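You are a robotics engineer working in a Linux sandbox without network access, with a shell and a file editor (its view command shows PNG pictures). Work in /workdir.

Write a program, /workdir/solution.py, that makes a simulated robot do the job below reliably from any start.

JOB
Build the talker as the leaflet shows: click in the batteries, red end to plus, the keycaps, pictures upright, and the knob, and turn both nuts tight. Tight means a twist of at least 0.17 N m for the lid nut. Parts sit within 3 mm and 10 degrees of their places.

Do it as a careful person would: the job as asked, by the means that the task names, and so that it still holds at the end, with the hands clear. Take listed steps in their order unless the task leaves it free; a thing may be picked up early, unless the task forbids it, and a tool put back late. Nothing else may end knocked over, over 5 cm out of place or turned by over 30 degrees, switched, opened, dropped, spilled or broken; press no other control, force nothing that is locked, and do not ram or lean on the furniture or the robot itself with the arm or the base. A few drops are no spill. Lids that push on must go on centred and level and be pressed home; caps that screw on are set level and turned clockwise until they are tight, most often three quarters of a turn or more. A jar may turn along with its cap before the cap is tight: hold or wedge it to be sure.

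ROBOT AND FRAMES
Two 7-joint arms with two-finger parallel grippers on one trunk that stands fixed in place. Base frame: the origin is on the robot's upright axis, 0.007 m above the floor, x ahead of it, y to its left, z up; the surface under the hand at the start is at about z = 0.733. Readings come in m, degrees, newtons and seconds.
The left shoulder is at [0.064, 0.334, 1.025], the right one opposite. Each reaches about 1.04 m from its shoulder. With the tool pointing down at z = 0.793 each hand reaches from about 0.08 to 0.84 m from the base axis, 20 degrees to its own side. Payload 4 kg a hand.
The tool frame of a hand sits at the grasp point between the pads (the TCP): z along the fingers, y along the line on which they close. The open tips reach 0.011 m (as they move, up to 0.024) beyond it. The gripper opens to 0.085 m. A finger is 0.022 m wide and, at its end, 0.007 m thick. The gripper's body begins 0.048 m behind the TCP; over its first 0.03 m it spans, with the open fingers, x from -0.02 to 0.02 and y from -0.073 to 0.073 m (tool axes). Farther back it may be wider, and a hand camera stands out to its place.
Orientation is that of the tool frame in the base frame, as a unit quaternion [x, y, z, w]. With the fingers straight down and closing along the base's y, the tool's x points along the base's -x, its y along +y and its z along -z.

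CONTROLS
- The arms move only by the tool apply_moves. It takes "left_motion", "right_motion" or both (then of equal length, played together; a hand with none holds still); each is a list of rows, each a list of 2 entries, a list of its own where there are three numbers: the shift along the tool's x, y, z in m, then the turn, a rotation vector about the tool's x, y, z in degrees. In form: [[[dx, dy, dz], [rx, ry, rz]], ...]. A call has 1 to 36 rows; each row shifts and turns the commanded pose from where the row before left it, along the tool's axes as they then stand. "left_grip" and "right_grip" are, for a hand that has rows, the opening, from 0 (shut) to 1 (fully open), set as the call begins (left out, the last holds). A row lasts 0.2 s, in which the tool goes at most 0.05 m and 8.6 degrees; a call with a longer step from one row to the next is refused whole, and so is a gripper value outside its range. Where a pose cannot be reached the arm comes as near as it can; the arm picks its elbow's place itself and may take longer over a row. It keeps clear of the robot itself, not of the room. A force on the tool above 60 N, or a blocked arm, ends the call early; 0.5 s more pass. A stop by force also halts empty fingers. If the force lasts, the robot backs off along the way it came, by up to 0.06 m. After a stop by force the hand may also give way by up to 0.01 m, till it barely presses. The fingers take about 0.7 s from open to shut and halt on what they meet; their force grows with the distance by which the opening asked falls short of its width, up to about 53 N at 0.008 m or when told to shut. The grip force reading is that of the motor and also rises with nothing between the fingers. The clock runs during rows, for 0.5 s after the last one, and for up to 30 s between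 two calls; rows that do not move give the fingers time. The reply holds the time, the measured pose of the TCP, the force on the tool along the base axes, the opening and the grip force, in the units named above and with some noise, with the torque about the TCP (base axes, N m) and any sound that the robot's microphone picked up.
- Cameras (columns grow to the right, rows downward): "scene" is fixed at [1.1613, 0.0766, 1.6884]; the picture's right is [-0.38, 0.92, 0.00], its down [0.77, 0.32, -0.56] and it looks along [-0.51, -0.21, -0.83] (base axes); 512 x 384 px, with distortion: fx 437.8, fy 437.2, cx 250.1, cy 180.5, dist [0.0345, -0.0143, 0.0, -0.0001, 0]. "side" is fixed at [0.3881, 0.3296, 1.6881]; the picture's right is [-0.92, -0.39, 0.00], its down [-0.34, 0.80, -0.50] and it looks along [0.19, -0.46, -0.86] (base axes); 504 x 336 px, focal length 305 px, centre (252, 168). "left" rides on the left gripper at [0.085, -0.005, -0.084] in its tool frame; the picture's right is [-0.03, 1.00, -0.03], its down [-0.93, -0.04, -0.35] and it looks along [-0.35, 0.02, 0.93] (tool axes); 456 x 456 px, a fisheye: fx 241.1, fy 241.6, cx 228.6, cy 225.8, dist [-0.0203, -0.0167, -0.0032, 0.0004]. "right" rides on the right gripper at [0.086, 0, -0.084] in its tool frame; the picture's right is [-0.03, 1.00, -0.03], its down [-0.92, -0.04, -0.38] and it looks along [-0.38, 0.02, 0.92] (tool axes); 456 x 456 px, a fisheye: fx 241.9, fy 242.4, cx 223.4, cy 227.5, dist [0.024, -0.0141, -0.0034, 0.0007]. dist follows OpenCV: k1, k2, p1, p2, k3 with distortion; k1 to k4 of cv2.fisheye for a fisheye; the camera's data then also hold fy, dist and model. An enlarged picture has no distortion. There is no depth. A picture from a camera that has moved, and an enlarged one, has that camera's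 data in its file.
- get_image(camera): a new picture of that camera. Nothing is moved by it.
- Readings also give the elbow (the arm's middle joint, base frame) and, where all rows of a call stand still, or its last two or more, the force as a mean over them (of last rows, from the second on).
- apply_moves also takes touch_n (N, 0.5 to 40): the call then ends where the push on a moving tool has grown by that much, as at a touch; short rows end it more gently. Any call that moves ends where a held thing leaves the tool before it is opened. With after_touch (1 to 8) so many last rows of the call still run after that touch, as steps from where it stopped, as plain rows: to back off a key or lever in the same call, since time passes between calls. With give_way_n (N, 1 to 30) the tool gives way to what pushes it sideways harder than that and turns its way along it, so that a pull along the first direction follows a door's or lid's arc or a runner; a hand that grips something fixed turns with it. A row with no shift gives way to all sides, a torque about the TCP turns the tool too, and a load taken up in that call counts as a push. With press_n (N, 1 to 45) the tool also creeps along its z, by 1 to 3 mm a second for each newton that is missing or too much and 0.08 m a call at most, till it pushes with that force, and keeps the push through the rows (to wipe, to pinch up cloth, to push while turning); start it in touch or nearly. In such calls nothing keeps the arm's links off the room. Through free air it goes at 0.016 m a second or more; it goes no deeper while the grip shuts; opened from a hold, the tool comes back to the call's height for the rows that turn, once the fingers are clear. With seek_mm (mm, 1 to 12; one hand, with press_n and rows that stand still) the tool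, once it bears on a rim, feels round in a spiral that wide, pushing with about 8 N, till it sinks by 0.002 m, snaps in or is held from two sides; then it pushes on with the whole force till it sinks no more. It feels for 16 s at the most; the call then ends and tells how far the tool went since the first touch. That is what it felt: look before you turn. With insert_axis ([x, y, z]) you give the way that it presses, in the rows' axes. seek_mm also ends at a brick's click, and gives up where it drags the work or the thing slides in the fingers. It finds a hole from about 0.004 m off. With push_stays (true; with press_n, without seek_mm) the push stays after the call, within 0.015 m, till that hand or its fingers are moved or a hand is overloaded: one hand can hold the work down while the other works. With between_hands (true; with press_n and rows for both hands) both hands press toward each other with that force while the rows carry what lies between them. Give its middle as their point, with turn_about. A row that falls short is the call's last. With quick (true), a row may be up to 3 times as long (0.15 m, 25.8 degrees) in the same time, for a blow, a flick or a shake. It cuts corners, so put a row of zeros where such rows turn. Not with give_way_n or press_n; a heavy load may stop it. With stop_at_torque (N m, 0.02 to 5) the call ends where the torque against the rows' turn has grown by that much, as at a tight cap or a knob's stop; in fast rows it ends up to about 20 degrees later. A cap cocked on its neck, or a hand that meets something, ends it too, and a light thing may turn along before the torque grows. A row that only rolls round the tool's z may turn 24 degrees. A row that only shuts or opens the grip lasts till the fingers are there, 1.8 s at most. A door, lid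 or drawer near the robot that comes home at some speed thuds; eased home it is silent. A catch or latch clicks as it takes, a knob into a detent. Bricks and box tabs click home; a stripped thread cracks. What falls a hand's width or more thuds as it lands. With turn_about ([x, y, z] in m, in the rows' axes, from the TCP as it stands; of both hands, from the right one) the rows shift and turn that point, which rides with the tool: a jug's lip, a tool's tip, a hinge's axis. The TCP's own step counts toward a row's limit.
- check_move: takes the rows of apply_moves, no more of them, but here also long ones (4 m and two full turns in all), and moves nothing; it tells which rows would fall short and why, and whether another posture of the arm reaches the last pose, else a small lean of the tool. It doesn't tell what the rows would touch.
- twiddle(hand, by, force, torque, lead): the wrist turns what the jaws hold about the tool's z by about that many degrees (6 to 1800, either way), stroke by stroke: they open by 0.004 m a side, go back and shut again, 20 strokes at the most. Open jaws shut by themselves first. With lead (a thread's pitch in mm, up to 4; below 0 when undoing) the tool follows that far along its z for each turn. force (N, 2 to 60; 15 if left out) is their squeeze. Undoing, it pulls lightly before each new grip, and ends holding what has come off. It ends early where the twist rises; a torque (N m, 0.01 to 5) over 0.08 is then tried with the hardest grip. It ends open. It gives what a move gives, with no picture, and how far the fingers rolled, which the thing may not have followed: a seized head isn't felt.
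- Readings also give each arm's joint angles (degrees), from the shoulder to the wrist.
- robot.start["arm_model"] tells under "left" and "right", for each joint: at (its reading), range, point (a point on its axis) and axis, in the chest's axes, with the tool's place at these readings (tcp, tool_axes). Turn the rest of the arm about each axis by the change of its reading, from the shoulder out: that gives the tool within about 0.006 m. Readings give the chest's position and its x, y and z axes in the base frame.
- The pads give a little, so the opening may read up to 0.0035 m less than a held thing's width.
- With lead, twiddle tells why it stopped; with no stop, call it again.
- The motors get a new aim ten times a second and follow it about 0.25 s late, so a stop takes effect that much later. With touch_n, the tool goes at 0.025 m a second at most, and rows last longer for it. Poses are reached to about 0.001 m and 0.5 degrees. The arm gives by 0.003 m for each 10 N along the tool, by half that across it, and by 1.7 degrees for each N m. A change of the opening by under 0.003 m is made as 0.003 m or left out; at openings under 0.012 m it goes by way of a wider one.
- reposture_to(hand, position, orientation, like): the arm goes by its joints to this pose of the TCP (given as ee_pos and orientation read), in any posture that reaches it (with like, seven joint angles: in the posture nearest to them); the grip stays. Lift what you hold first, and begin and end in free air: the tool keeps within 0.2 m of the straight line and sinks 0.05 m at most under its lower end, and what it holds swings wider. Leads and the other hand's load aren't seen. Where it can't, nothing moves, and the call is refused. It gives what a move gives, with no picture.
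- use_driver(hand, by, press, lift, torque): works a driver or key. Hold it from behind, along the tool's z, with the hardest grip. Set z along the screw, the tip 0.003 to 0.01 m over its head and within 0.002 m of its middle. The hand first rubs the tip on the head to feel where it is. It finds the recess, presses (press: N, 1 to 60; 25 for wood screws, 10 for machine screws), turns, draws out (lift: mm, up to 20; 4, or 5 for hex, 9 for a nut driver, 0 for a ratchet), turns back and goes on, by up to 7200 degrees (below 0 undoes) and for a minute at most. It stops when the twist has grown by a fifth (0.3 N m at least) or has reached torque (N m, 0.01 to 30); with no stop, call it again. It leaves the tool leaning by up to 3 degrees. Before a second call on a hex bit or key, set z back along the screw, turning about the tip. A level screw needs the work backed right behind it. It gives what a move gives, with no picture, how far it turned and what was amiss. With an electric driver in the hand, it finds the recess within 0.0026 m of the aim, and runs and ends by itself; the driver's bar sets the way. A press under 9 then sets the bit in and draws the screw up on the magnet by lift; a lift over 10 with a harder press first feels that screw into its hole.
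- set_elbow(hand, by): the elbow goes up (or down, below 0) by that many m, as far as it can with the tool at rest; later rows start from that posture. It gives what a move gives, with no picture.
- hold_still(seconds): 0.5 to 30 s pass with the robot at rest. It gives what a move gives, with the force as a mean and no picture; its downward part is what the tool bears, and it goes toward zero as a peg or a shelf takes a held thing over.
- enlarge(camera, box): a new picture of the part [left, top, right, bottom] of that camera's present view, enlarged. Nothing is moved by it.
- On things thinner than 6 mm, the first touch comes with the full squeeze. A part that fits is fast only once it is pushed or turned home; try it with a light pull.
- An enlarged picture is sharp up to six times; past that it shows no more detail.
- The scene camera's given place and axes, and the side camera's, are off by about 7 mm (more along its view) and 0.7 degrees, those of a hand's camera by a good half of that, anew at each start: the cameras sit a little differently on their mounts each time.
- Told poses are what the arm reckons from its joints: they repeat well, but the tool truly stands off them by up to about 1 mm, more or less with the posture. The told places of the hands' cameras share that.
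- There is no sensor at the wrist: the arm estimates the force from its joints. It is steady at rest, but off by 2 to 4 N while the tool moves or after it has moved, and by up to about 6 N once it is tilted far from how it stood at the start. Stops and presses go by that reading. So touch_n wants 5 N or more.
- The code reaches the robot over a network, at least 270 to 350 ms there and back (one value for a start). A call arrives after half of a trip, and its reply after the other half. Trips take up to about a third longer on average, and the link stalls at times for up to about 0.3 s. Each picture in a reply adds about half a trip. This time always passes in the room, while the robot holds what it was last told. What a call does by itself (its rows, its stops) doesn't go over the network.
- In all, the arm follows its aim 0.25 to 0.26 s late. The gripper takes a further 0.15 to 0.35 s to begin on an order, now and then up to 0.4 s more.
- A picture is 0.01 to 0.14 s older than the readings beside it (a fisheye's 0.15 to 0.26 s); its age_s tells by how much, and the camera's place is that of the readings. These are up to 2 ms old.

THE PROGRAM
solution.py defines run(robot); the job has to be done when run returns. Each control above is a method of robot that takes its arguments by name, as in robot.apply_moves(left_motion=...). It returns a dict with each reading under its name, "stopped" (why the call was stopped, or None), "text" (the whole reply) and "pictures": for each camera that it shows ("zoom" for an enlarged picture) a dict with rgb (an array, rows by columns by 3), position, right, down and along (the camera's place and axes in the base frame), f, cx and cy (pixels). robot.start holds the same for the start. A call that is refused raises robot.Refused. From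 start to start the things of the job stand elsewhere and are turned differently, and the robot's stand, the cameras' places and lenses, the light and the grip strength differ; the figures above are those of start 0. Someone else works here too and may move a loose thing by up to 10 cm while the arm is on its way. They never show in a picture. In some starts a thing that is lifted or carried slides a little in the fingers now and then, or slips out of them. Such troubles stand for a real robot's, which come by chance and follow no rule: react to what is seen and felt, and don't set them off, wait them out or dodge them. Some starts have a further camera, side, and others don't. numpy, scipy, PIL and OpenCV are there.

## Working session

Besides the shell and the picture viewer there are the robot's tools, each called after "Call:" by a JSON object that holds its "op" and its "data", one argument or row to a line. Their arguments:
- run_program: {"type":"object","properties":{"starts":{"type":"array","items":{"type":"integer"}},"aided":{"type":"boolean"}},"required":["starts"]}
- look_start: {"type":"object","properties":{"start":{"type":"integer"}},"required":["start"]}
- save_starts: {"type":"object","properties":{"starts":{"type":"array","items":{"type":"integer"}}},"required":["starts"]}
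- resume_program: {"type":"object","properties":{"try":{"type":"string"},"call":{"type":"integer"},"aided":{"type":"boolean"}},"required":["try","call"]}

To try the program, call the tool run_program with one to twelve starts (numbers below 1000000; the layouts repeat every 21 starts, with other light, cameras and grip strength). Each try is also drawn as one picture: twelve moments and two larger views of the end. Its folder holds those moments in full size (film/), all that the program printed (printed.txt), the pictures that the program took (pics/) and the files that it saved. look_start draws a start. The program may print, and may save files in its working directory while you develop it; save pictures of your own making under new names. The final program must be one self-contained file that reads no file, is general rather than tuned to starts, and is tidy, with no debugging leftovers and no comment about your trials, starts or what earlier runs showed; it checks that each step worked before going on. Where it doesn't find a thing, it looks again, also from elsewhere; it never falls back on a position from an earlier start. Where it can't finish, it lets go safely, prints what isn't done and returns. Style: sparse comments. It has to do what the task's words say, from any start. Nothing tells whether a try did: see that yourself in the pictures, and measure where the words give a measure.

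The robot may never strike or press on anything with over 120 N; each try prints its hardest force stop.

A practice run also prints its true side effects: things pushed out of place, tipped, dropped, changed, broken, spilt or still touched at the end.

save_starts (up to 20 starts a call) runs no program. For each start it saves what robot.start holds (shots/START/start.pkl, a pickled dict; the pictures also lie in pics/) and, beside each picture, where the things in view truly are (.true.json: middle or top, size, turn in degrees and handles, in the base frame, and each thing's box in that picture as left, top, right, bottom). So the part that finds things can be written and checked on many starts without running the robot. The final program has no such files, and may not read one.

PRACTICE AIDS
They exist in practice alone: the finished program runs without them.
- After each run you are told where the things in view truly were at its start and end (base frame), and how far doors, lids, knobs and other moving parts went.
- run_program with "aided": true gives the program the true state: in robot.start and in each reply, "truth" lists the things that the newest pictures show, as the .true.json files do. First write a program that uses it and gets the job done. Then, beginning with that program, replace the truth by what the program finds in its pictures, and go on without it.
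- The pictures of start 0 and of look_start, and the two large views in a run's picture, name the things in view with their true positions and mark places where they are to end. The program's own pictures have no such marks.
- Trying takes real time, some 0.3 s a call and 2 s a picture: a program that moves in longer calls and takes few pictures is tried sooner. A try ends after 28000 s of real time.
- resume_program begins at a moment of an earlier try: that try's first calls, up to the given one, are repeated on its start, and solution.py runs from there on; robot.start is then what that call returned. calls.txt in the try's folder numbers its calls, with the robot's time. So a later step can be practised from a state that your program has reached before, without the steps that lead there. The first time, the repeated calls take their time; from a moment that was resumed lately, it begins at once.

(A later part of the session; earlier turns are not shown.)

View /tmp/m.png

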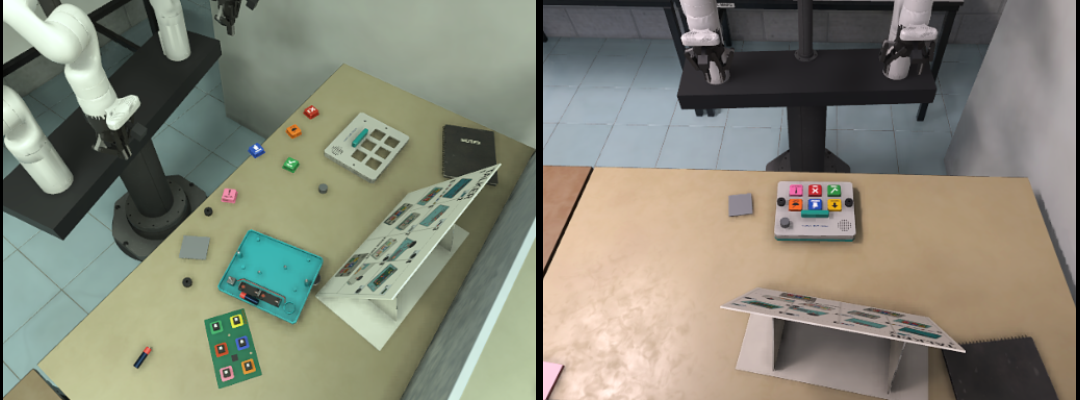

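```bash
cd /workdir; ls; ls src dev; wc -l src/* solution.py
```

```text
build.py
dev
kin.py
lib0.py
mont.py
pics
runs
shots
solution.py
src
start0
tab.py
dev:
adv.py
anom.py
cal.py
cal2.py
case0.pkl
case1.pkl
case2.pkl
dbg.py
drop.py
ed.py
evset.py
ex.py
fix.pkl
fix0.py
gs.py
hs.py
icons.pkl
lg.sh
load.py
m1.py
m2.py
m3.py
m4.py
m5.py
m6.py
m7.py
maps.py
maps2.py
meas.py
mkresume.py
mkset.py
nuts.py
p1.py
pr.py
rel.py
rel2.py
resume.py
rp.py
rs.py
seq.py
set.pkl
skip.py
sm.sh
src_v0
src_v1
src_v2
src_v3
src_v4
src_v5
src_v6
src_v7
src_v8
t1.py
t10.py
t11.py
t12.py
t13.py
t14.py
t15.py
t16.py
t17.py
t18.py
t19.py
t2.py
t20.py
t3.py
t3b.py
t4.py
t5.py
t6.py
t7.py
t8.py
t9.py
tips.py
topple.py
topple2.py
tot.py
wrap.py
x1.py
x10.py
x11.py
x12.py
x13.py
x14.py
x15.py
x16.py
x17.py
x18.py
x19.py
x2.py
x20.py
x21.py
x22.py
x23.py
x24.py
x25.py
x26.py
x27.py
x28.py
x29.py
x3.py
x30.py
x31.py
x4.py
x5.py
x6.py
x7.py
x8.py
x9.py

src:
10_geometry.py
20_shapes.py
30_vision.py
40_arm.py
50_parts.py
60_bench.py
70_plan.py
80_job.py
   142 src/10_geometry.py
   234 src/20_shapes.py
   331 src/30_vision.py
   293 src/40_arm.py
    95 src/50_parts.py
   184 src/60_bench.py
   157 src/70_plan.py
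   366 src/80_job.py
  1816 solution.py
  3618 total
```

```bash
cd /workdir; cat src/50_parts.py src/60*.py
```

```text
# ---------------------------------------------------------------- the parts and how to hold them

TILTS = (0, 8, -8, 15, -15, 22, -22, 29, -29, 36, 43, 50)
ENDS, FACES, SIDES, AROUND = (0, 180), (90, 270), range(0, 360, 90), range(0, 360, 30)
SEAT_GAP, PICK_GAP = 2.5, 6.0
STROKE = 50  # the fingers can turn a nut this far without meeting a keycap
BOARD_SEAT, LID_SEAT = flat(0, BOARD_Y, 11.7), flat(z=12.4)

Grasp = namedtuple('Grasp', 'pose width spin tilt')


def grasps(tip, width, spins, spots=((0, 0),)):
    """Tool poses in the part's frame, with the fingers' lowest corners at the height tip."""
    found = []
    for spot, spin, tilt in itertools.product(spots, spins, TILTS):
        heel = 11 * np.sin(np.radians(tilt))
        pose = flat(*spot, tip, spin) @ tool((heel, 0, abs(heel)), 0, tilt) @ flat(z=-tip_depth(width))
        found.append(Grasp(pose, width, spin, tilt))
    return found


def toppled_forms(shape):
    """The other ways in which a part can come to lie after a fall, each with its grasps."""
    if shape is NUT:
        holes = [circle(0, 0, 6.6, z, 20) for z in (0, 12)]
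        return {Toppled(90, 6, holes, barrels=[(23.2, 0.2, 11.8)]): grasps(3, 24, ENDS) + grasps(6, 12, FACES)}
    if shape is KNOB:
        body = dict(pivot=8, barrels=[(25.1, 0.2, 16.5)])
        upturned = Toppled(180, edges=[circle(0, 0, 7, 0, 24, 1)], **body, goal=95, doubt=-0.14)
        return {upturned: grasps(3, 25.5, AROUND),
                Toppled(90, edges=[circle(0, 0, 7, 0, 36)], **body): grasps(3, 25.5, ENDS) + grasps(6, 17, FACES)}
    if shape is SPEAKER:
        body = dict(pivot=16, edges=[circle(0, 0, 33.85, 21, 48)], barrels=[(21.8, 0.5, 9), (37.6, 12, 20.5)])
        return {Toppled(180, **body, goal=90): grasps(12.5, 22, AROUND),
                Toppled(94, **body, doubt=0): grasps(10, 38, ENDS), Toppled(54, **body): grasps(8, 38, ENDS)}
    if shape in KEYCAPS.values():
        underside = [oblong(0, 0, 41, 41, 0, 2, corner=2.5), oblong(0, 0, 7.8, 7.8, 0, 1)]
        body = dict(pivot=5, edges=CAP_EDGES[:2] + underside, boxes=CAP_SOLIDS)
        return {Toppled(180, **body, goal=103): grasps(3, 41, SIDES), Toppled(101, **body): grasps(9, 41, ENDS)}
    return {}


class Part:
    """Its seat is a pose in the case; higher than entry above that it touches nothing."""

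    def __init__(self, name, shape, grasps=(), seat=None, entry=0, steepest=0, clicks=False):
        self.name, self.shape = name, shape
        self.forms = {shape: grasps, **toppled_forms(shape)}
        self.seat, self.entry, self.steepest, self.clicks = seat, entry, steepest, clicks
        self.pose = self.colour = self.seatable = None
        self.wound = self.searches = 0

    @property
    def grasps(self):
        return self.forms[self.shape]

    @property
    def toppled(self):
        return isinstance(self.shape, Toppled)

    @property
    def tops(self):
        return moved(self.pose, self.shape.tops)

    def goes_in_with(self, grasp, tops):
        return (abs(grasp.tilt) <= self.steepest and (self.shape is not NUT or grasp.spin % 180 == 0)
                and overlap(self.seat @ grasp.pose, hand_boxes(grasp.width + 2 * SEAT_GAP), tops) < 0)


def names(parts):
    return ', '.join(part.name for part in parts)


def empty_case():
    return Part('case', CASE, grasps(7.5, 3.7, (0, 180), list(itertools.product((-50, 0, 50), (-88, 88))))
                + grasps(7.5, 3.7, (90, 270), list(itertools.product((-106, 106), (-55, 22)))))


def parts_in_order():
    cell = grasps(-4.6, 14.1, (0, 180)) + grasps(-5.4, 49.7, (90, 270))
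    handle = grasps(28.5, 14, (0, 180), [(0, 28)]) + grasps(24, 76, (90, 270), [(0, 28)])
    parts = [
        *(Part('battery', CELL, cell, flat(*slot, 17.45), entry=14, steepest=15, clicks=True) for slot in SLOTS),
        Part('speaker', SPEAKER, grasps(10, 38, AROUND), flat(*RING, 5.9), entry=10, steepest=36),
        Part('board', BOARD, grasps(4, 15.6, SIDES, SWITCHES[1::3]), BOARD_SEAT, entry=11, steepest=29),
        *(Part(f'{name} keycap', KEYCAPS[name], grasps(3.5, 36, SIDES), BOARD_SEAT @ flat(*switch, 12.3),
               entry=9, steepest=15, clicks=True) for name, switch in zip(KEYS, SWITCHES)),
        Part('lid', LID, handle, LID_SEAT, entry=24, steepest=43),
        *(Part('nut', NUT, grasps(3, 24, AROUND), flat(*stud, 34, STROKE / 2), entry=10) for stud in STUDS),
        Part('knob', KNOB, grasps(4.5, 25.5, AROUND), flat(*SHAFT, 33), entry=13, steepest=22, clicks=True)]
    tops = CASE.tops
    for part in parts:
        part.seatable = np.array([part.goes_in_with(grasp, tops) for grasp in part.grasps])
        tops = np.vstack([tops, moved(part.seat, part.shape.tops)])
    return parts
# ---------------------------------------------------------------- what lies where

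STATIONS = [((510, -300, 1170), (510, 210, 1170)), ((460, -470, 1120), (440, 60, 1120)),
            ((620, -170, 1090), (620, 260, 1090))]


def arch(values):
    """The lowest profile that rises once and falls once, a step ahead of the values."""
    values = ndimage.maximum_filter1d(np.maximum(values, 0.0), 3)
    return np.minimum(np.maximum.accumulate(values), np.maximum.accumulate(values[::-1])[::-1])


class Bench:
    """Keeps track of the things on the table and moves the hands clear of them."""

    def __init__(self, robot):
        self.arms = [Arm(robot, 'right'), Arm(robot, 'left')]
        self.case, self.loose, self.fitted = empty_case(), parts_in_order(), []
        self.height = 740.0
        self.clutter = np.zeros((0, 3))
        self.ground = self.airspace = self.first_yaw = None

    def obstacles(self, *but):
        return np.vstack([self.clutter] + [part.tops for part in (self.case, *self.loose)
                                           if part.pose is not None and part not in but])

    def travel(self, arm, target, width=None, margin=None):
        for other in self.arms:
            if other is not arm and apart(other.pose, other.parked) > 20:
                self.park(other)
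        if arm.is_twisted() and not arm.load:
            self.park(arm)
        arm.go(*self.route(arm, target, width or 0, margin or (12 if arm.load else 30)), width=width)

    def park(self, arm):
        arm.move(*self.route(arm, arm.parked, 0, 40), rest=0)
        if arm.is_twisted() or abs(arm.joints[2]) > 30:
            arm.reposture(arm.parked)

    def route(self, arm, target, width, margin):
        """A way over low things, drawn toward the shoulder where it meets tall ones."""
        tops = self.obstacles(arm.load and arm.load.part)
        bodies = [(np.eye(4), grown(hand_boxes(max(arm.width, width)), 5))]
        if arm.load:
            bodies.append((arm.held, grown(arm.load.part.shape.solids, (8, 8, 0))))

        def lift(pose):
            return max(overlap(pose @ offset, boxes, tops) for offset, boxes in bodies) + margin

        def pull(pose):
            return next((by for by in range(0, 200, 20) if lift(arm.drawn_in(pose, by)) < 80), 0)

        steps = [arm.pose, *arm.steps(arm.pose, target, 100 if arm.load else 170)]
        pulls = arch([pull(pose) for pose in steps])
        if pulls.any():
            steps = [arm.pose, *map(arm.drawn_in, steps, pulls), target]
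        return [*map(raised, steps, arch([min(lift(pose), 80) for pose in steps])), target]

    def calibrate(self):
        """Looks at the case from several sides to learn how the cameras sit and how high the table is."""
        for arm, station in zip(self.arms, STATIONS[0]):
            arm.reposture(tool(station, 0, 22))
        views = [arm.look(np.array([700, 0.5 * arm.pose[1, 3], self.height]), 400) for arm in self.arms]
        for stations in STATIONS:
            share, self.case.pose = best_of(fit for view in views
                                            for fit in view.sweep(CASE, view.hunt(CASE, self.height)[1], 24))
            if share > CONFIRMED:
                break
            views = self.scans(stations)
        else:
            raise Trouble('the case is not to be seen')
        self.height = np.mean([self.calibrate_arm(arm) for arm in self.arms[::-1]])

    def calibrate_arm(self, arm):
        for _ in range(3):
            sightings = []
            for turn, tilt, distance in ((0, 15, 380), (60, 42, 300), (75, 8, 280), (-70, 8, 280)):
                middle = self.case.pose[:3, 3]
                pose = arm.viewpoint(middle, distance, arm.heading(middle) + arm.sign * turn, tilt)
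                while norm(wrist_of(pose) - arm.shoulder) > 690:
                    pose = arm.drawn_in(pose, 10)
                self.travel(arm, pose, OPEN)
                view = arm.look(middle, 165)
                _, pose = view.locate(CASE, self.case.pose, 105, 12)
                share, pose = best_of(view.sweep(CASE, pose, 4 if sightings else 24))
                if share > CONFIRMED:
                    sightings.append((view, pose))
                    self.case.pose = levelled(pose, pose[2, 3])
            if len(sightings) == 4:
                mount_error, pose, discord = fit_mount(sightings, CASE)
                if discord < 2:
                    arm.mount_error, self.case.pose = mount_error, pose
                    return pose[2, 3]
        raise Trouble(f'the {arm.side} camera gives no steady view of the case')

    def scans(self, stations):
        views = []
        for arm, station in zip(self.arms, stations):
            self.travel(arm, tool(station, 0, 22), 0)
            views.append(arm.scan())
        return views

    def take_stock(self):
        missing, views = self.survey([self.case, *self.loose])
        missing = self.identify(missing, views, FAINT, witnesses=2) if missing else []
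        if missing:
            raise Trouble(f'not to be seen: {names(missing)}')
        outline = np.vstack([moved(part.pose, part.shape.footprint) for part in (self.case, *self.loose)])
        self.ground, self.first_yaw = Area(outline), yaw_of(self.case.pose)
        self.airspace = Area(np.vstack([outline, *(arm.shoulder for arm in self.arms)]))
        self.map_clutter(views[:2])

    def survey(self, missing):
        """Looks all over the table for these parts; gives those that are not to be seen, and the views."""
        views = []
        for stations in STATIONS:
            if missing:
                views += self.scans(stations)
                missing = self.identify(missing, views[-2:], FOUND, witnesses=1)
        return missing, views

    def on_table(self, part, pose):
        return levelled(pose, self.height + part.shape.rest)

    def is_perched(self, part):
        return part.pose[2, 3] > self.height + part.shape.rest + 2.5

    def identify(self, wanted, views, least_share, witnesses):
        """Finds parts that so many views agree on, first where they lay, then anywhere; gives the others."""
        def screen(part):
            for view in views:
                view.screens.append((part.pose, grown([part.shape.bounds], 4)))

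        def agree(part, a, b):
            return apart(a, b) < 4 and (part.shape.round or abs(yaw_of(inv(a) @ b)) < 10)

        def spotted(part, find):
            fits = []
            for view in views:
                share, pose = find(view)
                if share > least_share:
                    fits.append((share - apart(pose, view.pose) / 1500, pose))
                    if fits[-1][0] > FOUND and witnesses == 1:
                        break
            fits = [fit for fit in fits if sum(agree(part, fit[1], pose) for _, pose in fits) >= witnesses]
            if fits:
                part.pose = self.on_table(part, best_of(fits)[1])
                screen(part)
            return bool(fits)

        for part in (self.case, *self.loose):
            if part not in wanted:
                screen(part)
        wanted = [part for part in sorted(wanted, key=lambda part: not part.shape.big) if part.pose is None
                  or not spotted(part, lambda view: view.locate(part.shape, self.on_table(part, part.pose), 8, 8))]
        return [part for part in wanted
                if not spotted(part, lambda view: view.hunt(part.shape, self.height + part.shape.rest))]

    def map_clutter(self, views):
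        """Takes sharp edges that belong to no part for other things, and long ones at the back for tall."""
        x, y = np.mgrid[340:1100:2, -850:850:2]
        places = np.dstack([x, y, np.full(x.shape, self.height)])
        edges, blank = np.zeros((2, *x.shape), bool)
        for view in views:
            patch, clear = view.flatten(places, view.image)
            sharp = norm(cv2.GaussianBlur(patch, (0, 0), 0.7) - cv2.GaussianBlur(patch, (0, 0), 1.6), axis=2) > 5
            edges |= clear & sharp
            blank |= ndimage.binary_erosion(clear & ~sharp, iterations=2)
        for part in (self.case, *self.loose):
            outline = Area(moved(part.pose, part.shape.footprint), 26 if part.shape.big else 10)
            edges[edges] = outline.depth(places[edges]) < 0
        labels, _ = ndimage.label(ndimage.binary_dilation(edges, iterations=2))
        lengths = np.array([0] + [2 * norm(labels[box].shape) for box in ndimage.find_objects(labels)])
        length = lengths[labels] * edges
        behind = np.maximum.accumulate((length > 320) & ~blank & (x > 780)).cumsum(0)
        heights = ndimage.maximum_filter(np.where(behind, 25 + 4.5 * behind, 12 * (length > 45)), 3)
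        tops = (places + heights[..., None] * UP)[::3, ::3][heights[::3, ::3] > 0]
        self.clutter = tops[self.ground.depth(tops) > -150]

    def sight(self, arm, part):
        """Takes a close look at a part on the table."""
        pose = arm.find(part, part.pose, LYING)
        yaw = yaw_of(part.pose if part.shape.round else pose)
        part.pose = flat(*pose[:2, 3], self.height + part.shape.rest, yaw)
```

```bash
cd /workdir; cat src/70_plan.py src/80_job.py
```

```text
# ---------------------------------------------------------------- choosing hands, grasps and places
# Holds are tables of costs, with a row for each arm and a column for each grasp of a part.

EASY, DETOUR, AWKWARD = 90, 150, 200


def kept(part, holds):
    """The cheapest of the holds that each hold can turn into without letting go."""
    if not part.shape.round:
        return holds
    by_spin = holds.reshape(*holds.shape[:-1], -1, len(TILTS))
    return np.tile(by_spin.min(-2), by_spin.shape[-2])


def least(holds):
    return holds.min((-2, -1))


class Planner(Bench):
    def strains(self, hands):
        return np.stack([arm.strain(hands.reshape(-1, 4, 4), self.airspace, other).reshape(hands.shape[:-2])
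                         for arm, other in itertools.permutations(self.arms)], -2)

    def efforts(self, part, poses):
        hands = raised(poses[..., None, :, :] @ np.array([grasp.pose for grasp in part.grasps]), 35)
        return self.strains(hands) + [abs(grasp.tilt) + 40 * (grasp.width > 45) for grasp in part.grasps]

    def tour(self, point, distance, count):
        """Points a camera at a point from one side after another; gives the arm each time."""
        hands = np.array([self.arms[0].viewpoint(point - (short, 0, 0), distance, spin, tilt) for short in (0, 110)
                          for spin in range(0, 360, 20) for tilt in (0, 10, 22, 34, 44)])
        cameras, tops = hands @ self.arms[0].mount, self.obstacles()
        ways = unit(point - cameras[:, :3, 3])
        costs = (self.strains(hands) + 150 * norm(ways - cameras[:, :3, 2], axis=1)
                 + [10 * max(overlap(hand, hand_boxes(OPEN), tops) + 30, 0) for hand in hands])
        for _ in range(count):
            side, index = np.unravel_index(costs.argmin(), costs.shape)
            if costs[side, index] < AWKWARD:
                self.travel(self.arms[side], hands[index], OPEN)
                yield self.arms[side]
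                costs += 700 * (0.6 - norm(ways - ways[index], axis=1)).clip(0)
                costs[side] -= 20

    def holds(self, part, pose, *ignored, allowed=True):
        costs = np.where(allowed, self.efforts(part, pose), np.inf)
        tops = self.obstacles(part, *ignored)
        tops = tops[norm(tops[:, :2] - pose[:2, 3], axis=1) < part.shape.radius + 180]
        for index in np.flatnonzero(costs.min(0) < np.inf):
            grasp = part.grasps[index]
            boxes = hand_boxes(grasp.width + 2 * PICK_GAP) + finger_boxes(grasp.width)
            depth = overlap(pose @ grasp.pose, grown(boxes, (2, 2, 0)), tops)
            if part is self.case:
                depth = max(depth, overlap(grasp.pose, hand_boxes(grasp.width + 2 * PICK_GAP), part.shape.tops))
            if depth > 0:
                costs[:, index] += AWKWARD + 10 * depth
        return costs

    def seat_holds(self, part, case_pose):
        return self.holds(part, case_pose @ part.seat, self.case, allowed=part.seatable)

    def choose(self, part, starts, ends):
        """The arm that is to move the part, and its grasps at the start and at the end."""
        side, first = np.unravel_index((starts + kept(part, ends)).argmin(), starts.shape)
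        arm, grasp = self.arms[side], part.grasps[first]
        last = (kept(part, self.only(arm, part, grasp)) + ends)[side].argmin()
        return arm, grasp, part.grasps[last]

    def only(self, arm, part, grasp):
        return np.where(np.outer([other is arm for other in self.arms],
                                 [other is grasp for other in part.grasps]), 0, np.inf)

    def free_places(self, part, lane):
        shape = part.shape
        crowd = KDTree(self.obstacles(part)[:, :2])
        cover = lattice(*shape.bounds * (1, 1, 0), 20) * (0.8 if shape.round else 1)
        spots = lattice((380, -800, 0), (900, 800, 0), 20)
        spots = spots[self.ground.depth(spots) > shape.size[1] / 2 - 40]
        for turn in [0] if shape.round else range(0, 360, 30):
            pose = flat(0, 0, self.height + shape.rest, yaw_of(self.case.pose) + turn)
            points = spots[:, None] + moved(pose, cover)
            room = crowd.query(points[..., :2], distance_upper_bound=40)[0].min(1)
            if lane:
                room = np.minimum(room, 8 - lane.depth(points).max(1))
            free = (room > (15 if shape.big else 26)) & (self.ground.depth(points).min(1) > -40)
            yield from (frame(spot) @ pose for spot in spots[free])

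    def stopover(self, part, picks, case_pose, lane=None):
        """Where to set a part down so that it is then easy to take to its seat, and the holds there."""
        picks, seats = kept(part, picks), kept(part, self.seat_holds(part, case_pose))

        def cost(holds, places):
            way = sum(norm(places[..., :2, 3] - end[:2, 3], axis=-1) for end in (part.pose, case_pose))
            onward = np.minimum(least(holds + seats), 2 * (AWKWARD + least(holds)))
            return least(picks + holds) + onward + way / 10

        places = np.array(list(self.free_places(part, lane)))
        hopes = [hope for first in range(0, len(places), 400) for batch in [places[first:first + 400]]
                 for hope in cost(self.efforts(part, batch), batch)]
        best, lowest = None, np.inf
        for index in np.argsort(hopes)[:80]:
            if hopes[index] + 20 < lowest:
                holds = self.holds(part, places[index])
                if cost(holds, places[index]) < lowest:
                    best, lowest = (places[index], holds), cost(holds, places[index])
        if best is None:
            raise Trouble(f'there is no room to set the {part.name} down')
        return best

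    def righting(self, part, goal):
        """The arm, the grasp and the tool pose over a bare spot that tip a toppled part back to that angle.
        Where no grasp for that is free, the part is only brought there."""
        spots = np.unique([place[:3, 3] + 55 * UP for place in self.free_places(part, None)], axis=0).reshape(-1, 3)
        tops = self.obstacles(part)
        room = np.minimum(KDTree(tops[:, :2]).query(spots[:, :2])[0], self.ground.depth(spots) + 20)
        crowding = norm(spots - part.pose[:3, 3], axis=1) / 10 - 3 * room.clip(max=80)
        crowding += self.strains(np.array([tool(spot, 0) for spot in spots]).reshape(-1, 4, 4)).min(0)
        leans = [tool((0, 0, 0), spin, tilt) for spin in range(0, 360, 30) for tilt in (-40, -30, 40, 50, 60)]
        hands = np.array([frame(spot) @ leans @ flat(z=-20) for spot in spots]).reshape(-1, 4, 4)
        axes = np.array([(inv(grasp.pose) @ part.shape.turn)[:3, 2] for grasp in part.grasps])
        tilts = np.degrees(np.arccos((axes @ hands[:, 2, :3].T).clip(-1, 1)))
        holds = self.holds(part, part.pose)[..., None]
        costs = np.where(holds > AWKWARD, 4 * holds, holds) + 8 * abs(tilts - goal)
        totals = costs.min(1) + self.strains(hands) + crowding.repeat(len(leans))
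        for choice in np.argsort(totals, axis=None)[:np.count_nonzero(totals < np.inf)]:
            side, index = np.unravel_index(choice, totals.shape)
            if overlap(hands[index], hand_boxes(OPEN), tops) < -50:
                return self.arms[side], part.grasps[costs[side, :, index].argmin()], hands[index]
        raise Trouble(f'there is no way to stand the {part.name} up')

    def lanes(self):
        """Places that the case can slide to, each with its lane and the parts that lie in that."""
        start = self.case.pose
        for x, y, turn in itertools.product(range(-220, 61, 20), range(-210, 211, 30), range(-24, 25, 12)):
            place = flat(start[0, 3] + x, start[1, 3] + y, self.height, self.first_yaw + turn)
            if self.ground.depth(moved(place, CASE.footprint)).min() > -40:
                lane = Area(np.vstack([moved(start, 0.98 * CASE.footprint), moved(place, 1.1 * CASE.footprint)]))
                if (lane.depth(self.clutter) < 0).all():
                    yield place, lane, [part for part in self.loose if lane.depth(part.tops).max() > 0]

    def best_lane(self, part):
        """The slide that brings the part's seat within reach and leaves the least work for later."""
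        lanes = list(self.lanes())
        places = np.array([place for place, _, _ in lanes]).reshape(-1, 4, 4)
        costs = np.array([norm(six_of(inv(self.case.pose) @ place) * (1, 1, 0, 0, 0, 4)) / 150
                          + sum(5 if other.shape.big else 1.5 for other in blockers)
                          for place, _, blockers in lanes])
        for other in self.loose:
            picks = self.holds(other, other.pose)
            seats = np.where(other.seatable, self.efforts(other, places @ other.seat), np.inf)
            indirect = least(kept(other, picks) + seats) >= least(picks) + least(seats) + DETOUR
            costs += np.where(least(seats) < EASY, indirect + least(seats) / 400, np.inf if other is part else 1.7)
        grips = self.holds(self.case, self.case.pose)
        for index in np.argsort(costs)[:np.count_nonzero(costs < np.inf)]:
            place, _, blockers = lanes[index]
            if least(grips + self.holds(self.case, place, *blockers)) < least(grips) + DETOUR:
                return lanes[index]
        raise Trouble(f'the place of the {part.name} cannot be brought within reach')
# ---------------------------------------------------------------- the job

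HOVER = 45
CLICK_FORCE = 38
FREE_THREAD = 1400  # a nut runs about this far before it meets the lid
NUT_OPENING = 32
SNUG = 0.06  # N m
SLOW_STROKES = (2, 8), (2, 5), (2, 5)  # degrees a row, rows
BRISK_STROKES = (10, 1), (18, 1), (16, 3), (16, 3), (23, 2)
MEASURED_STROKES = (8, 0.27), (8, 0.23), (8, 0.2)  # degrees, N m

Load = namedtuple('Load', 'part grasp')


def in_turn(choices, count):
    return choices[count % len(choices)]


class Builder(Planner):
    def __init__(self, robot):
        super().__init__(robot)
        self.troubles = Trouble, robot.Refused
        self.handled = None

    def take(self, arm, part, grasp):
        self.handled = part
        self.travel(arm, raised(part.pose @ grasp.pose, HOVER), grasp.width + 2 * PICK_GAP)
        fallen = part.toppled or self.is_perched(part)
        if not fallen:
            self.sight(arm, part)
        hand = part.pose @ grasp.pose
        if arm.lower(raised(hand, HOVER - 8), hand) > (6 if fallen else 3):
            raise Trouble(f'the fingers met something above the {part.name}')
        arm.grip(0)
        if not max(grasp.width - 4, 1) < arm.width < grasp.width + (8 if fallen else 3):
            raise Trouble(f'the fingers missed the {part.name}')
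        arm.held = inv(arm.pose) @ part.pose

    def lift(self, arm, part, grasp):
        self.take(arm, part, grasp)
        arm.load, part.wound = Load(part, grasp), 0
        arm.go(raised(arm.pose, 20), rest=0)

    def aim(self, arm, goal):
        """The tool pose that brings the held part to the goal."""
        shape, pose = arm.load.part.shape, arm.pose @ arm.held
        if shape.round:
            goal = flat(*goal[:3, 3], yaw_of(pose))
        if tilt_of(pose) < (1 if shape.big else 5):
            pose = levelled(pose, pose[2, 3])
        return goal @ inv(pose) @ arm.pose

    def set_down(self, arm, place, grasp, margin=None):
        part, leeway = arm.load.part, 14
        self.travel(arm, raised(place @ grasp.pose, 25), margin=margin)
        with contextlib.suppress(Trouble):
            arm.find_load()
            leeway = 7
        hand = self.aim(arm, place)
        if arm.lower(raised(hand, 18), raised(hand, -0.5)) > leeway:
            self.clutter = np.vstack([self.clutter, moved(place, part.shape.tops)])
            raise Trouble(f'something lies where the {part.name} was to be set down')
        part.pose = place
        arm.let_go(PICK_GAP)

    def shift(self, part, case_pose, lane=None, margin=None):
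        picks = self.holds(part, part.pose)
        place, holds = self.stopover(part, picks, case_pose, lane)
        arm, first, last = self.choose(part, picks, holds)
        self.lift(arm, part, first)
        self.set_down(arm, place, last, margin)

    def slide_case(self, part):
        case = self.case
        place, lane, blockers = self.best_lane(part)
        for other in blockers:
            self.shift(other, place, lane)
        arm, grasp, _ = self.choose(case, self.holds(case, case.pose), self.holds(case, place))
        self.take(arm, case, grasp)
        arm.move(place @ inv(arm.held), speed=50, touch_n=15)
        case.pose = self.on_table(case, arm.pose @ arm.held)
        arm.let_go(PICK_GAP)
        self.sight(arm, case)

    def seat_of(self, part):
        return self.case.pose @ part.seat

    def seat(self, arm, grasp):
        part = arm.load.part
        for _ in range(3):
            self.travel(arm, raised(self.seat_of(part) @ grasp.pose, part.entry + 22))
            arm.find_load()
            if part.shape is not LID:
                self.sight(arm, self.case)
            hand = self.aim(arm, self.seat_of(part))
            arm.clicked = False
            arm.lower(raised(hand, part.entry + 18), raised(hand, -2))
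            for options in ({}, {'seek_mm': 3}):
                if part.shape is not CELL and arm.pose[2, 3] > hand[2, 3] + 3.3 and not arm.clicked:
                    arm.bear_down(**options)
            if arm.clicked or arm.pose[2, 3] < hand[2, 3] + (8 if part.shape is CELL else 4):
                return
            arm.rise(25)
        raise Trouble(f'the {part.name} does not go into its place')

    def click_in(self, arm, part):
        """Presses the held part home; where the fingers slide on it, pushes on its middle instead."""
        axes, arm.load = arm.pose[:3, :3], None
        if not arm.clicked:
            arm.press(CLICK_FORCE)
        arm.let_go(PICK_GAP if arm.width < HOLDER_WIDTH else SEAT_GAP)
        heel = np.clip(120 * axes[2, 0], -10, 10)
        for x, y in ((0, 0), (3, 0), (-3, 0), (0, 2), (0, -2)):
            if not arm.clicked:
                self.sight(arm, self.case)
                top = moved(self.seat_of(part), (0, 0, part.shape.bounds[1, 2]))
                hand = frame(top, axes) @ flat(heel + x, y, -tip_depth(0))
                arm.grip(0)
                arm.lower(raised(hand, 15), hand)
                arm.press(CLICK_FORCE + 2)
                arm.rise()
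        if not arm.clicked:
            raise Trouble(f'the {part.name} does not click')
        self.count_in(part, part.seat)

    def straddle(self, arm, part, grasp):
        """Brings the open fingers down round a nut that sits on its stud."""
        self.travel(arm, raised(self.seat_of(part) @ grasp.pose, 35), NUT_OPENING, margin=12)
        self.sight(arm, self.case)
        hand = self.seat_of(part) @ grasp.pose
        if arm.lower(raised(hand, 25), raised(hand, -1.5)) > 5:
            raise Trouble('the fingers met something above the nut')

    def follow_case(self, arm, part):
        """Finds the case after a stroke on a nut; tells whether it has turned along."""
        before = self.case.pose
        for angle in range(0, STROKE + 1, 10):
            with contextlib.suppress(Trouble):
                pose = arm.find(self.case, before @ part.seat @ flat(yaw=-angle) @ inv(part.seat), LYING)
                if abs(six_of(inv(before) @ pose)).max() > 2:
                    self.case.pose = self.on_table(self.case, pose)
                return yaw_of(inv(pose) @ before) > 4
        raise Trouble('the case has moved')

    def run_down(self, arm, part, grasp):
        for _ in range(60):
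            stroke = 10 if part.wound >= FREE_THREAD else STROKE
            stopped = arm.twiddle(stroke, SNUG)
            part.wound += stroke
            firm = self.follow_case(arm, part) or stopped
            arm.go(raised(self.seat_of(part) @ grasp.pose, -1.5), width=NUT_OPENING, rest=0)
            if firm:
                return
        raise Trouble('a nut does not meet the lid')

    def tighten(self, arm, part, grasp):
        def turn(action, strokes):
            for stroke in strokes:
                self.straddle(arm, part, grasp)
                stopped = action(*stroke)
                arm.rise()
                if self.follow_case(arm, part):
                    return 'dragged'
                if stopped:
                    return 'stopped'
            return None

        arm.load = None
        self.run_down(arm, part, grasp)
        if (turn(arm.wrench, SLOW_STROKES) or turn(arm.twiddle, MEASURED_STROKES) == 'stopped'
                or turn(arm.wrench, BRISK_STROKES)):
            return
        if not turn(arm.twiddle, [(8, SNUG)]):
            raise Trouble('a nut is still loose')
        print('A nut is as tight as the pads get it; they slip before its twist can be measured.')

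    def inspect(self, arm, part):
        """Looks whether the part sits right, if need be from several sides."""
        whole = Part('talker', self.case.shape.joined(part.shape, part.seat))
        arm.grip(OPEN)
        for eye in itertools.chain([arm], self.tour(self.seat_of(part)[:3, 3], 240, 4)):
            with contextlib.suppress(Trouble):
                case = eye.find(whole, self.case.pose, LYING)
                pose = inv(case) @ eye.find(part, case @ part.seat, *((LOOSE, 8) if part.shape.big else (SEATED,)))
                off = six_of(inv(part.seat) @ pose)
                if (max(norm(off[:3]), case[2, 3] - self.height) < (2.8 if part.shape.big else 2.2)
                        and norm(off[3:5 if part.shape.round else 6]) < 1.5):
                    self.case.pose = self.on_table(self.case, case)
                    self.count_in(part, levelled(pose, part.seat[2, 3]) if part.shape.big else part.seat)
                    return
        raise Trouble(f'the {part.name} does not sit right')

    def count_in(self, part, pose):
        """From here on the part is a piece of the case."""
        self.loose.remove(part)
        self.fitted.append(part)
        grips = self.case.grasps
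        if part.shape is LID:
            grips = [grasp._replace(pose=pose @ grasp.pose) for grasp in part.grasps]
        self.case.shape = self.case.shape.joined(part.shape, pose)
        self.case.forms = {self.case.shape: grips}
        if part.shape is BOARD:
            for other in self.loose[:len(KEYS)]:
                other.seat = pose @ inv(BOARD_SEAT) @ other.seat

    def is_on_stud(self, part):
        return part.shape is NUT and apart(part.pose, self.seat_of(part)) < 3.5

    def advance(self, part):
        """Does the next thing that it takes to get the part into its place."""
        picks, seats = self.holds(part, part.pose), self.seat_holds(part, self.case.pose)
        arm, first, last = self.choose(part, seats if self.is_on_stud(part) else picks, seats)
        if self.is_on_stud(part):
            self.straddle(arm, part, last)
            self.fasten(arm, part, last)
        elif least(seats) > DETOUR:
            self.slide_case(part)
        elif least(picks + kept(part, seats)) >= least(picks) + least(seats) + DETOUR:
            self.shift(part, self.case.pose)
        else:
            if part.shape is LID:  # once in the hand, it hides the case
                self.travel(arm, raised(self.seat_of(part) @ last.pose, HOVER), OPEN)
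                self.sight(arm, self.case)
            self.lift(arm, part, first)
            self.seat(arm, last)
            self.fasten(arm, part, last)

    def fasten(self, arm, part, grasp):
        if part.clicks:
            self.click_in(arm, part)
            return
        if part.shape is NUT:
            self.tighten(arm, part, grasp)
        else:
            arm.let_go(SEAT_GAP)
        self.inspect(arm, part)

    def share_out(self):
        """Of two like parts, gives each seat the one that is easier to bring there."""
        twins = self.loose[:2]
        if len(twins) == 2 and twins[0].shape is twins[1].shape and not self.is_perched(twins[0]):
            picks = [self.holds(part, part.pose) for part in twins]
            seats = [kept(part, self.seat_holds(part, self.case.pose)) for part in twins]
            costs = least(np.array(picks)[:, None] + seats).clip(0, 2 * AWKWARD)
            if costs[::-1].trace() < costs.trace():
                twins[0].pose, twins[1].pose = twins[1].pose, twins[0].pose

    def fit_next(self):
        part = self.loose[0]
        for _ in range(5):
            self.share_out()
            self.advance(part)
            if part in self.fitted:
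                return
        raise Trouble(f'there is no way to bring the {part.name} to its place')

    def clear_hands(self):
        for arm in self.arms:
            load, arm.load = arm.load, None
            if load:
                arm.grip(0)
            if load and arm.width > 5:
                arm.load = load
                arm.rise(25)
                picks = self.only(arm, *load)
                place, holds = self.stopover(load.part, picks, self.case.pose)
                self.set_down(arm, place, self.choose(load.part, picks, holds)[2], margin=30)
            elif arm.pose[2, 3] < self.height + 130:
                arm.let_go(SEAT_GAP)

    def examine(self, part):
        """Looks from several sides for a part near its last place, however it may lie."""
        guess, big, tops = self.on_table(part, part.pose), part.shape.big, self.obstacles(part)
        point = guess[:3, 3] + 25 * UP
        views = [arm.look(point, part.shape.radius + 90) for arm in self.tour(point, 340 if big else 260, 3)]
        taken = [other.shape.middle(other.pose if other in self.loose else self.seat_of(other))
                 for other in self.loose + self.fitted if other is not part and not (big or other.shape.big)]
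        fits, taken = [(CONFIRMED + 0.05, None, None)], np.reshape(taken, (-1, 3))

        def weigh(finder, *clues):
            for shape in part.forms if len(views) > 1 else ():
                for share, pose in finder(views, shape, guess, taken, *clues):
                    below = tops[norm(tops[:, :2] - pose[:2, 3], axis=1) < shape.radius + 3, 2]
                    hovers = pose[2, 3] - shape.rest > below.max(initial=self.height) + 5
                    if gap_to(taken, shape.middle(pose)) > 9:
                        fits.append((share - shape.doubt - 0.15 * hovers - tilt_of(pose) / 400, shape, pose))

        weigh(fits_of_fallen)
        if best_of(fits)[0] < FOUND and len(part.forms) > 1 and part.colour is not None:
            weigh(fits_by_colour, part.colour)
        _, shape, pose = best_of(fits)
        if shape:
            part.shape, part.pose, part.searches = shape, pose, 0
            if not self.is_perched(part):
                part.pose = self.on_table(part, shape.laid_flat(pose))
        return bool(shape)

    def tip(self, part, goal):
        """Takes a toppled part with the hand tilted one way and sets it down tilted the other way."""
        arm, grasp, hand = self.righting(part, goal)
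        self.lift(arm, part, grasp)
        self.travel(arm, hand)
        clearance = moved(hand @ arm.held, part.shape.edges[:, :3])[:, 2].min() - self.height
        arm.lower(raised(hand, -clearance - 1))
        arm.let_go(12)

    def stand_up(self, part):
        self.handled = part
        for extra in (0, 0, 6, 6, -6, -6, 0, 0):
            if not self.examine(part):
                break
            if not part.toppled:
                return
            self.tip(part, part.shape.goal + extra)
        raise Trouble(f'the {part.name} has toppled over')

    def recover(self):
        """Empties the hands, finds everything anew, and stands what has fallen on the bare table."""
        self.clear_hands()
        part, things = self.handled, [self.case, *self.loose]
        found = part in self.loose and self.examine(part)
        if part in self.loose and not found:
            part.shape = in_turn(list(part.forms), part.searches)
            part.searches += 1
        missing, _ = self.survey([other for other in things if not (found and other is part)])
        if part in missing and part in self.loose:  # it may lie on one of the big things
            part.pose = in_turn([other.pose for other in things if other.shape.big], part.searches - 1)
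        if part in missing or self.loose[0] in missing:
            self.handled = part if part in missing else self.loose[0]
            raise Trouble(f'not to be seen: {names(missing)}')
        for other in self.loose:
            if other.toppled:
                self.stand_up(other)
        if found and self.is_perched(part) and not self.is_on_stud(part):
            self.shift(part, self.case.pose, margin=30)

    def persist(self, step, remedy=None):
        for attempt in range(10):
            try:
                if attempt and remedy:
                    remedy()
                step()
                return
            except self.troubles as trouble:
                print(f'Trying again: {trouble}')
        raise Trouble('ten tries did not do it')

    def build(self):
        self.persist(self.calibrate)
        self.persist(self.take_stock)
        while self.loose:
            self.persist(self.fit_next, self.recover)


def run(robot):
    builder = Builder(robot)
    try:
        builder.build()
        print('The talker is built.')
    except Trouble as trouble:
        print(f'Giving up: {trouble}. Not fitted: {names(builder.loose)}.')
        with contextlib.suppress(*builder.troubles):
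            builder.clear_hands()
    for arm in builder.arms:
        with contextlib.suppress(*builder.troubles):
            builder.park(arm)
```

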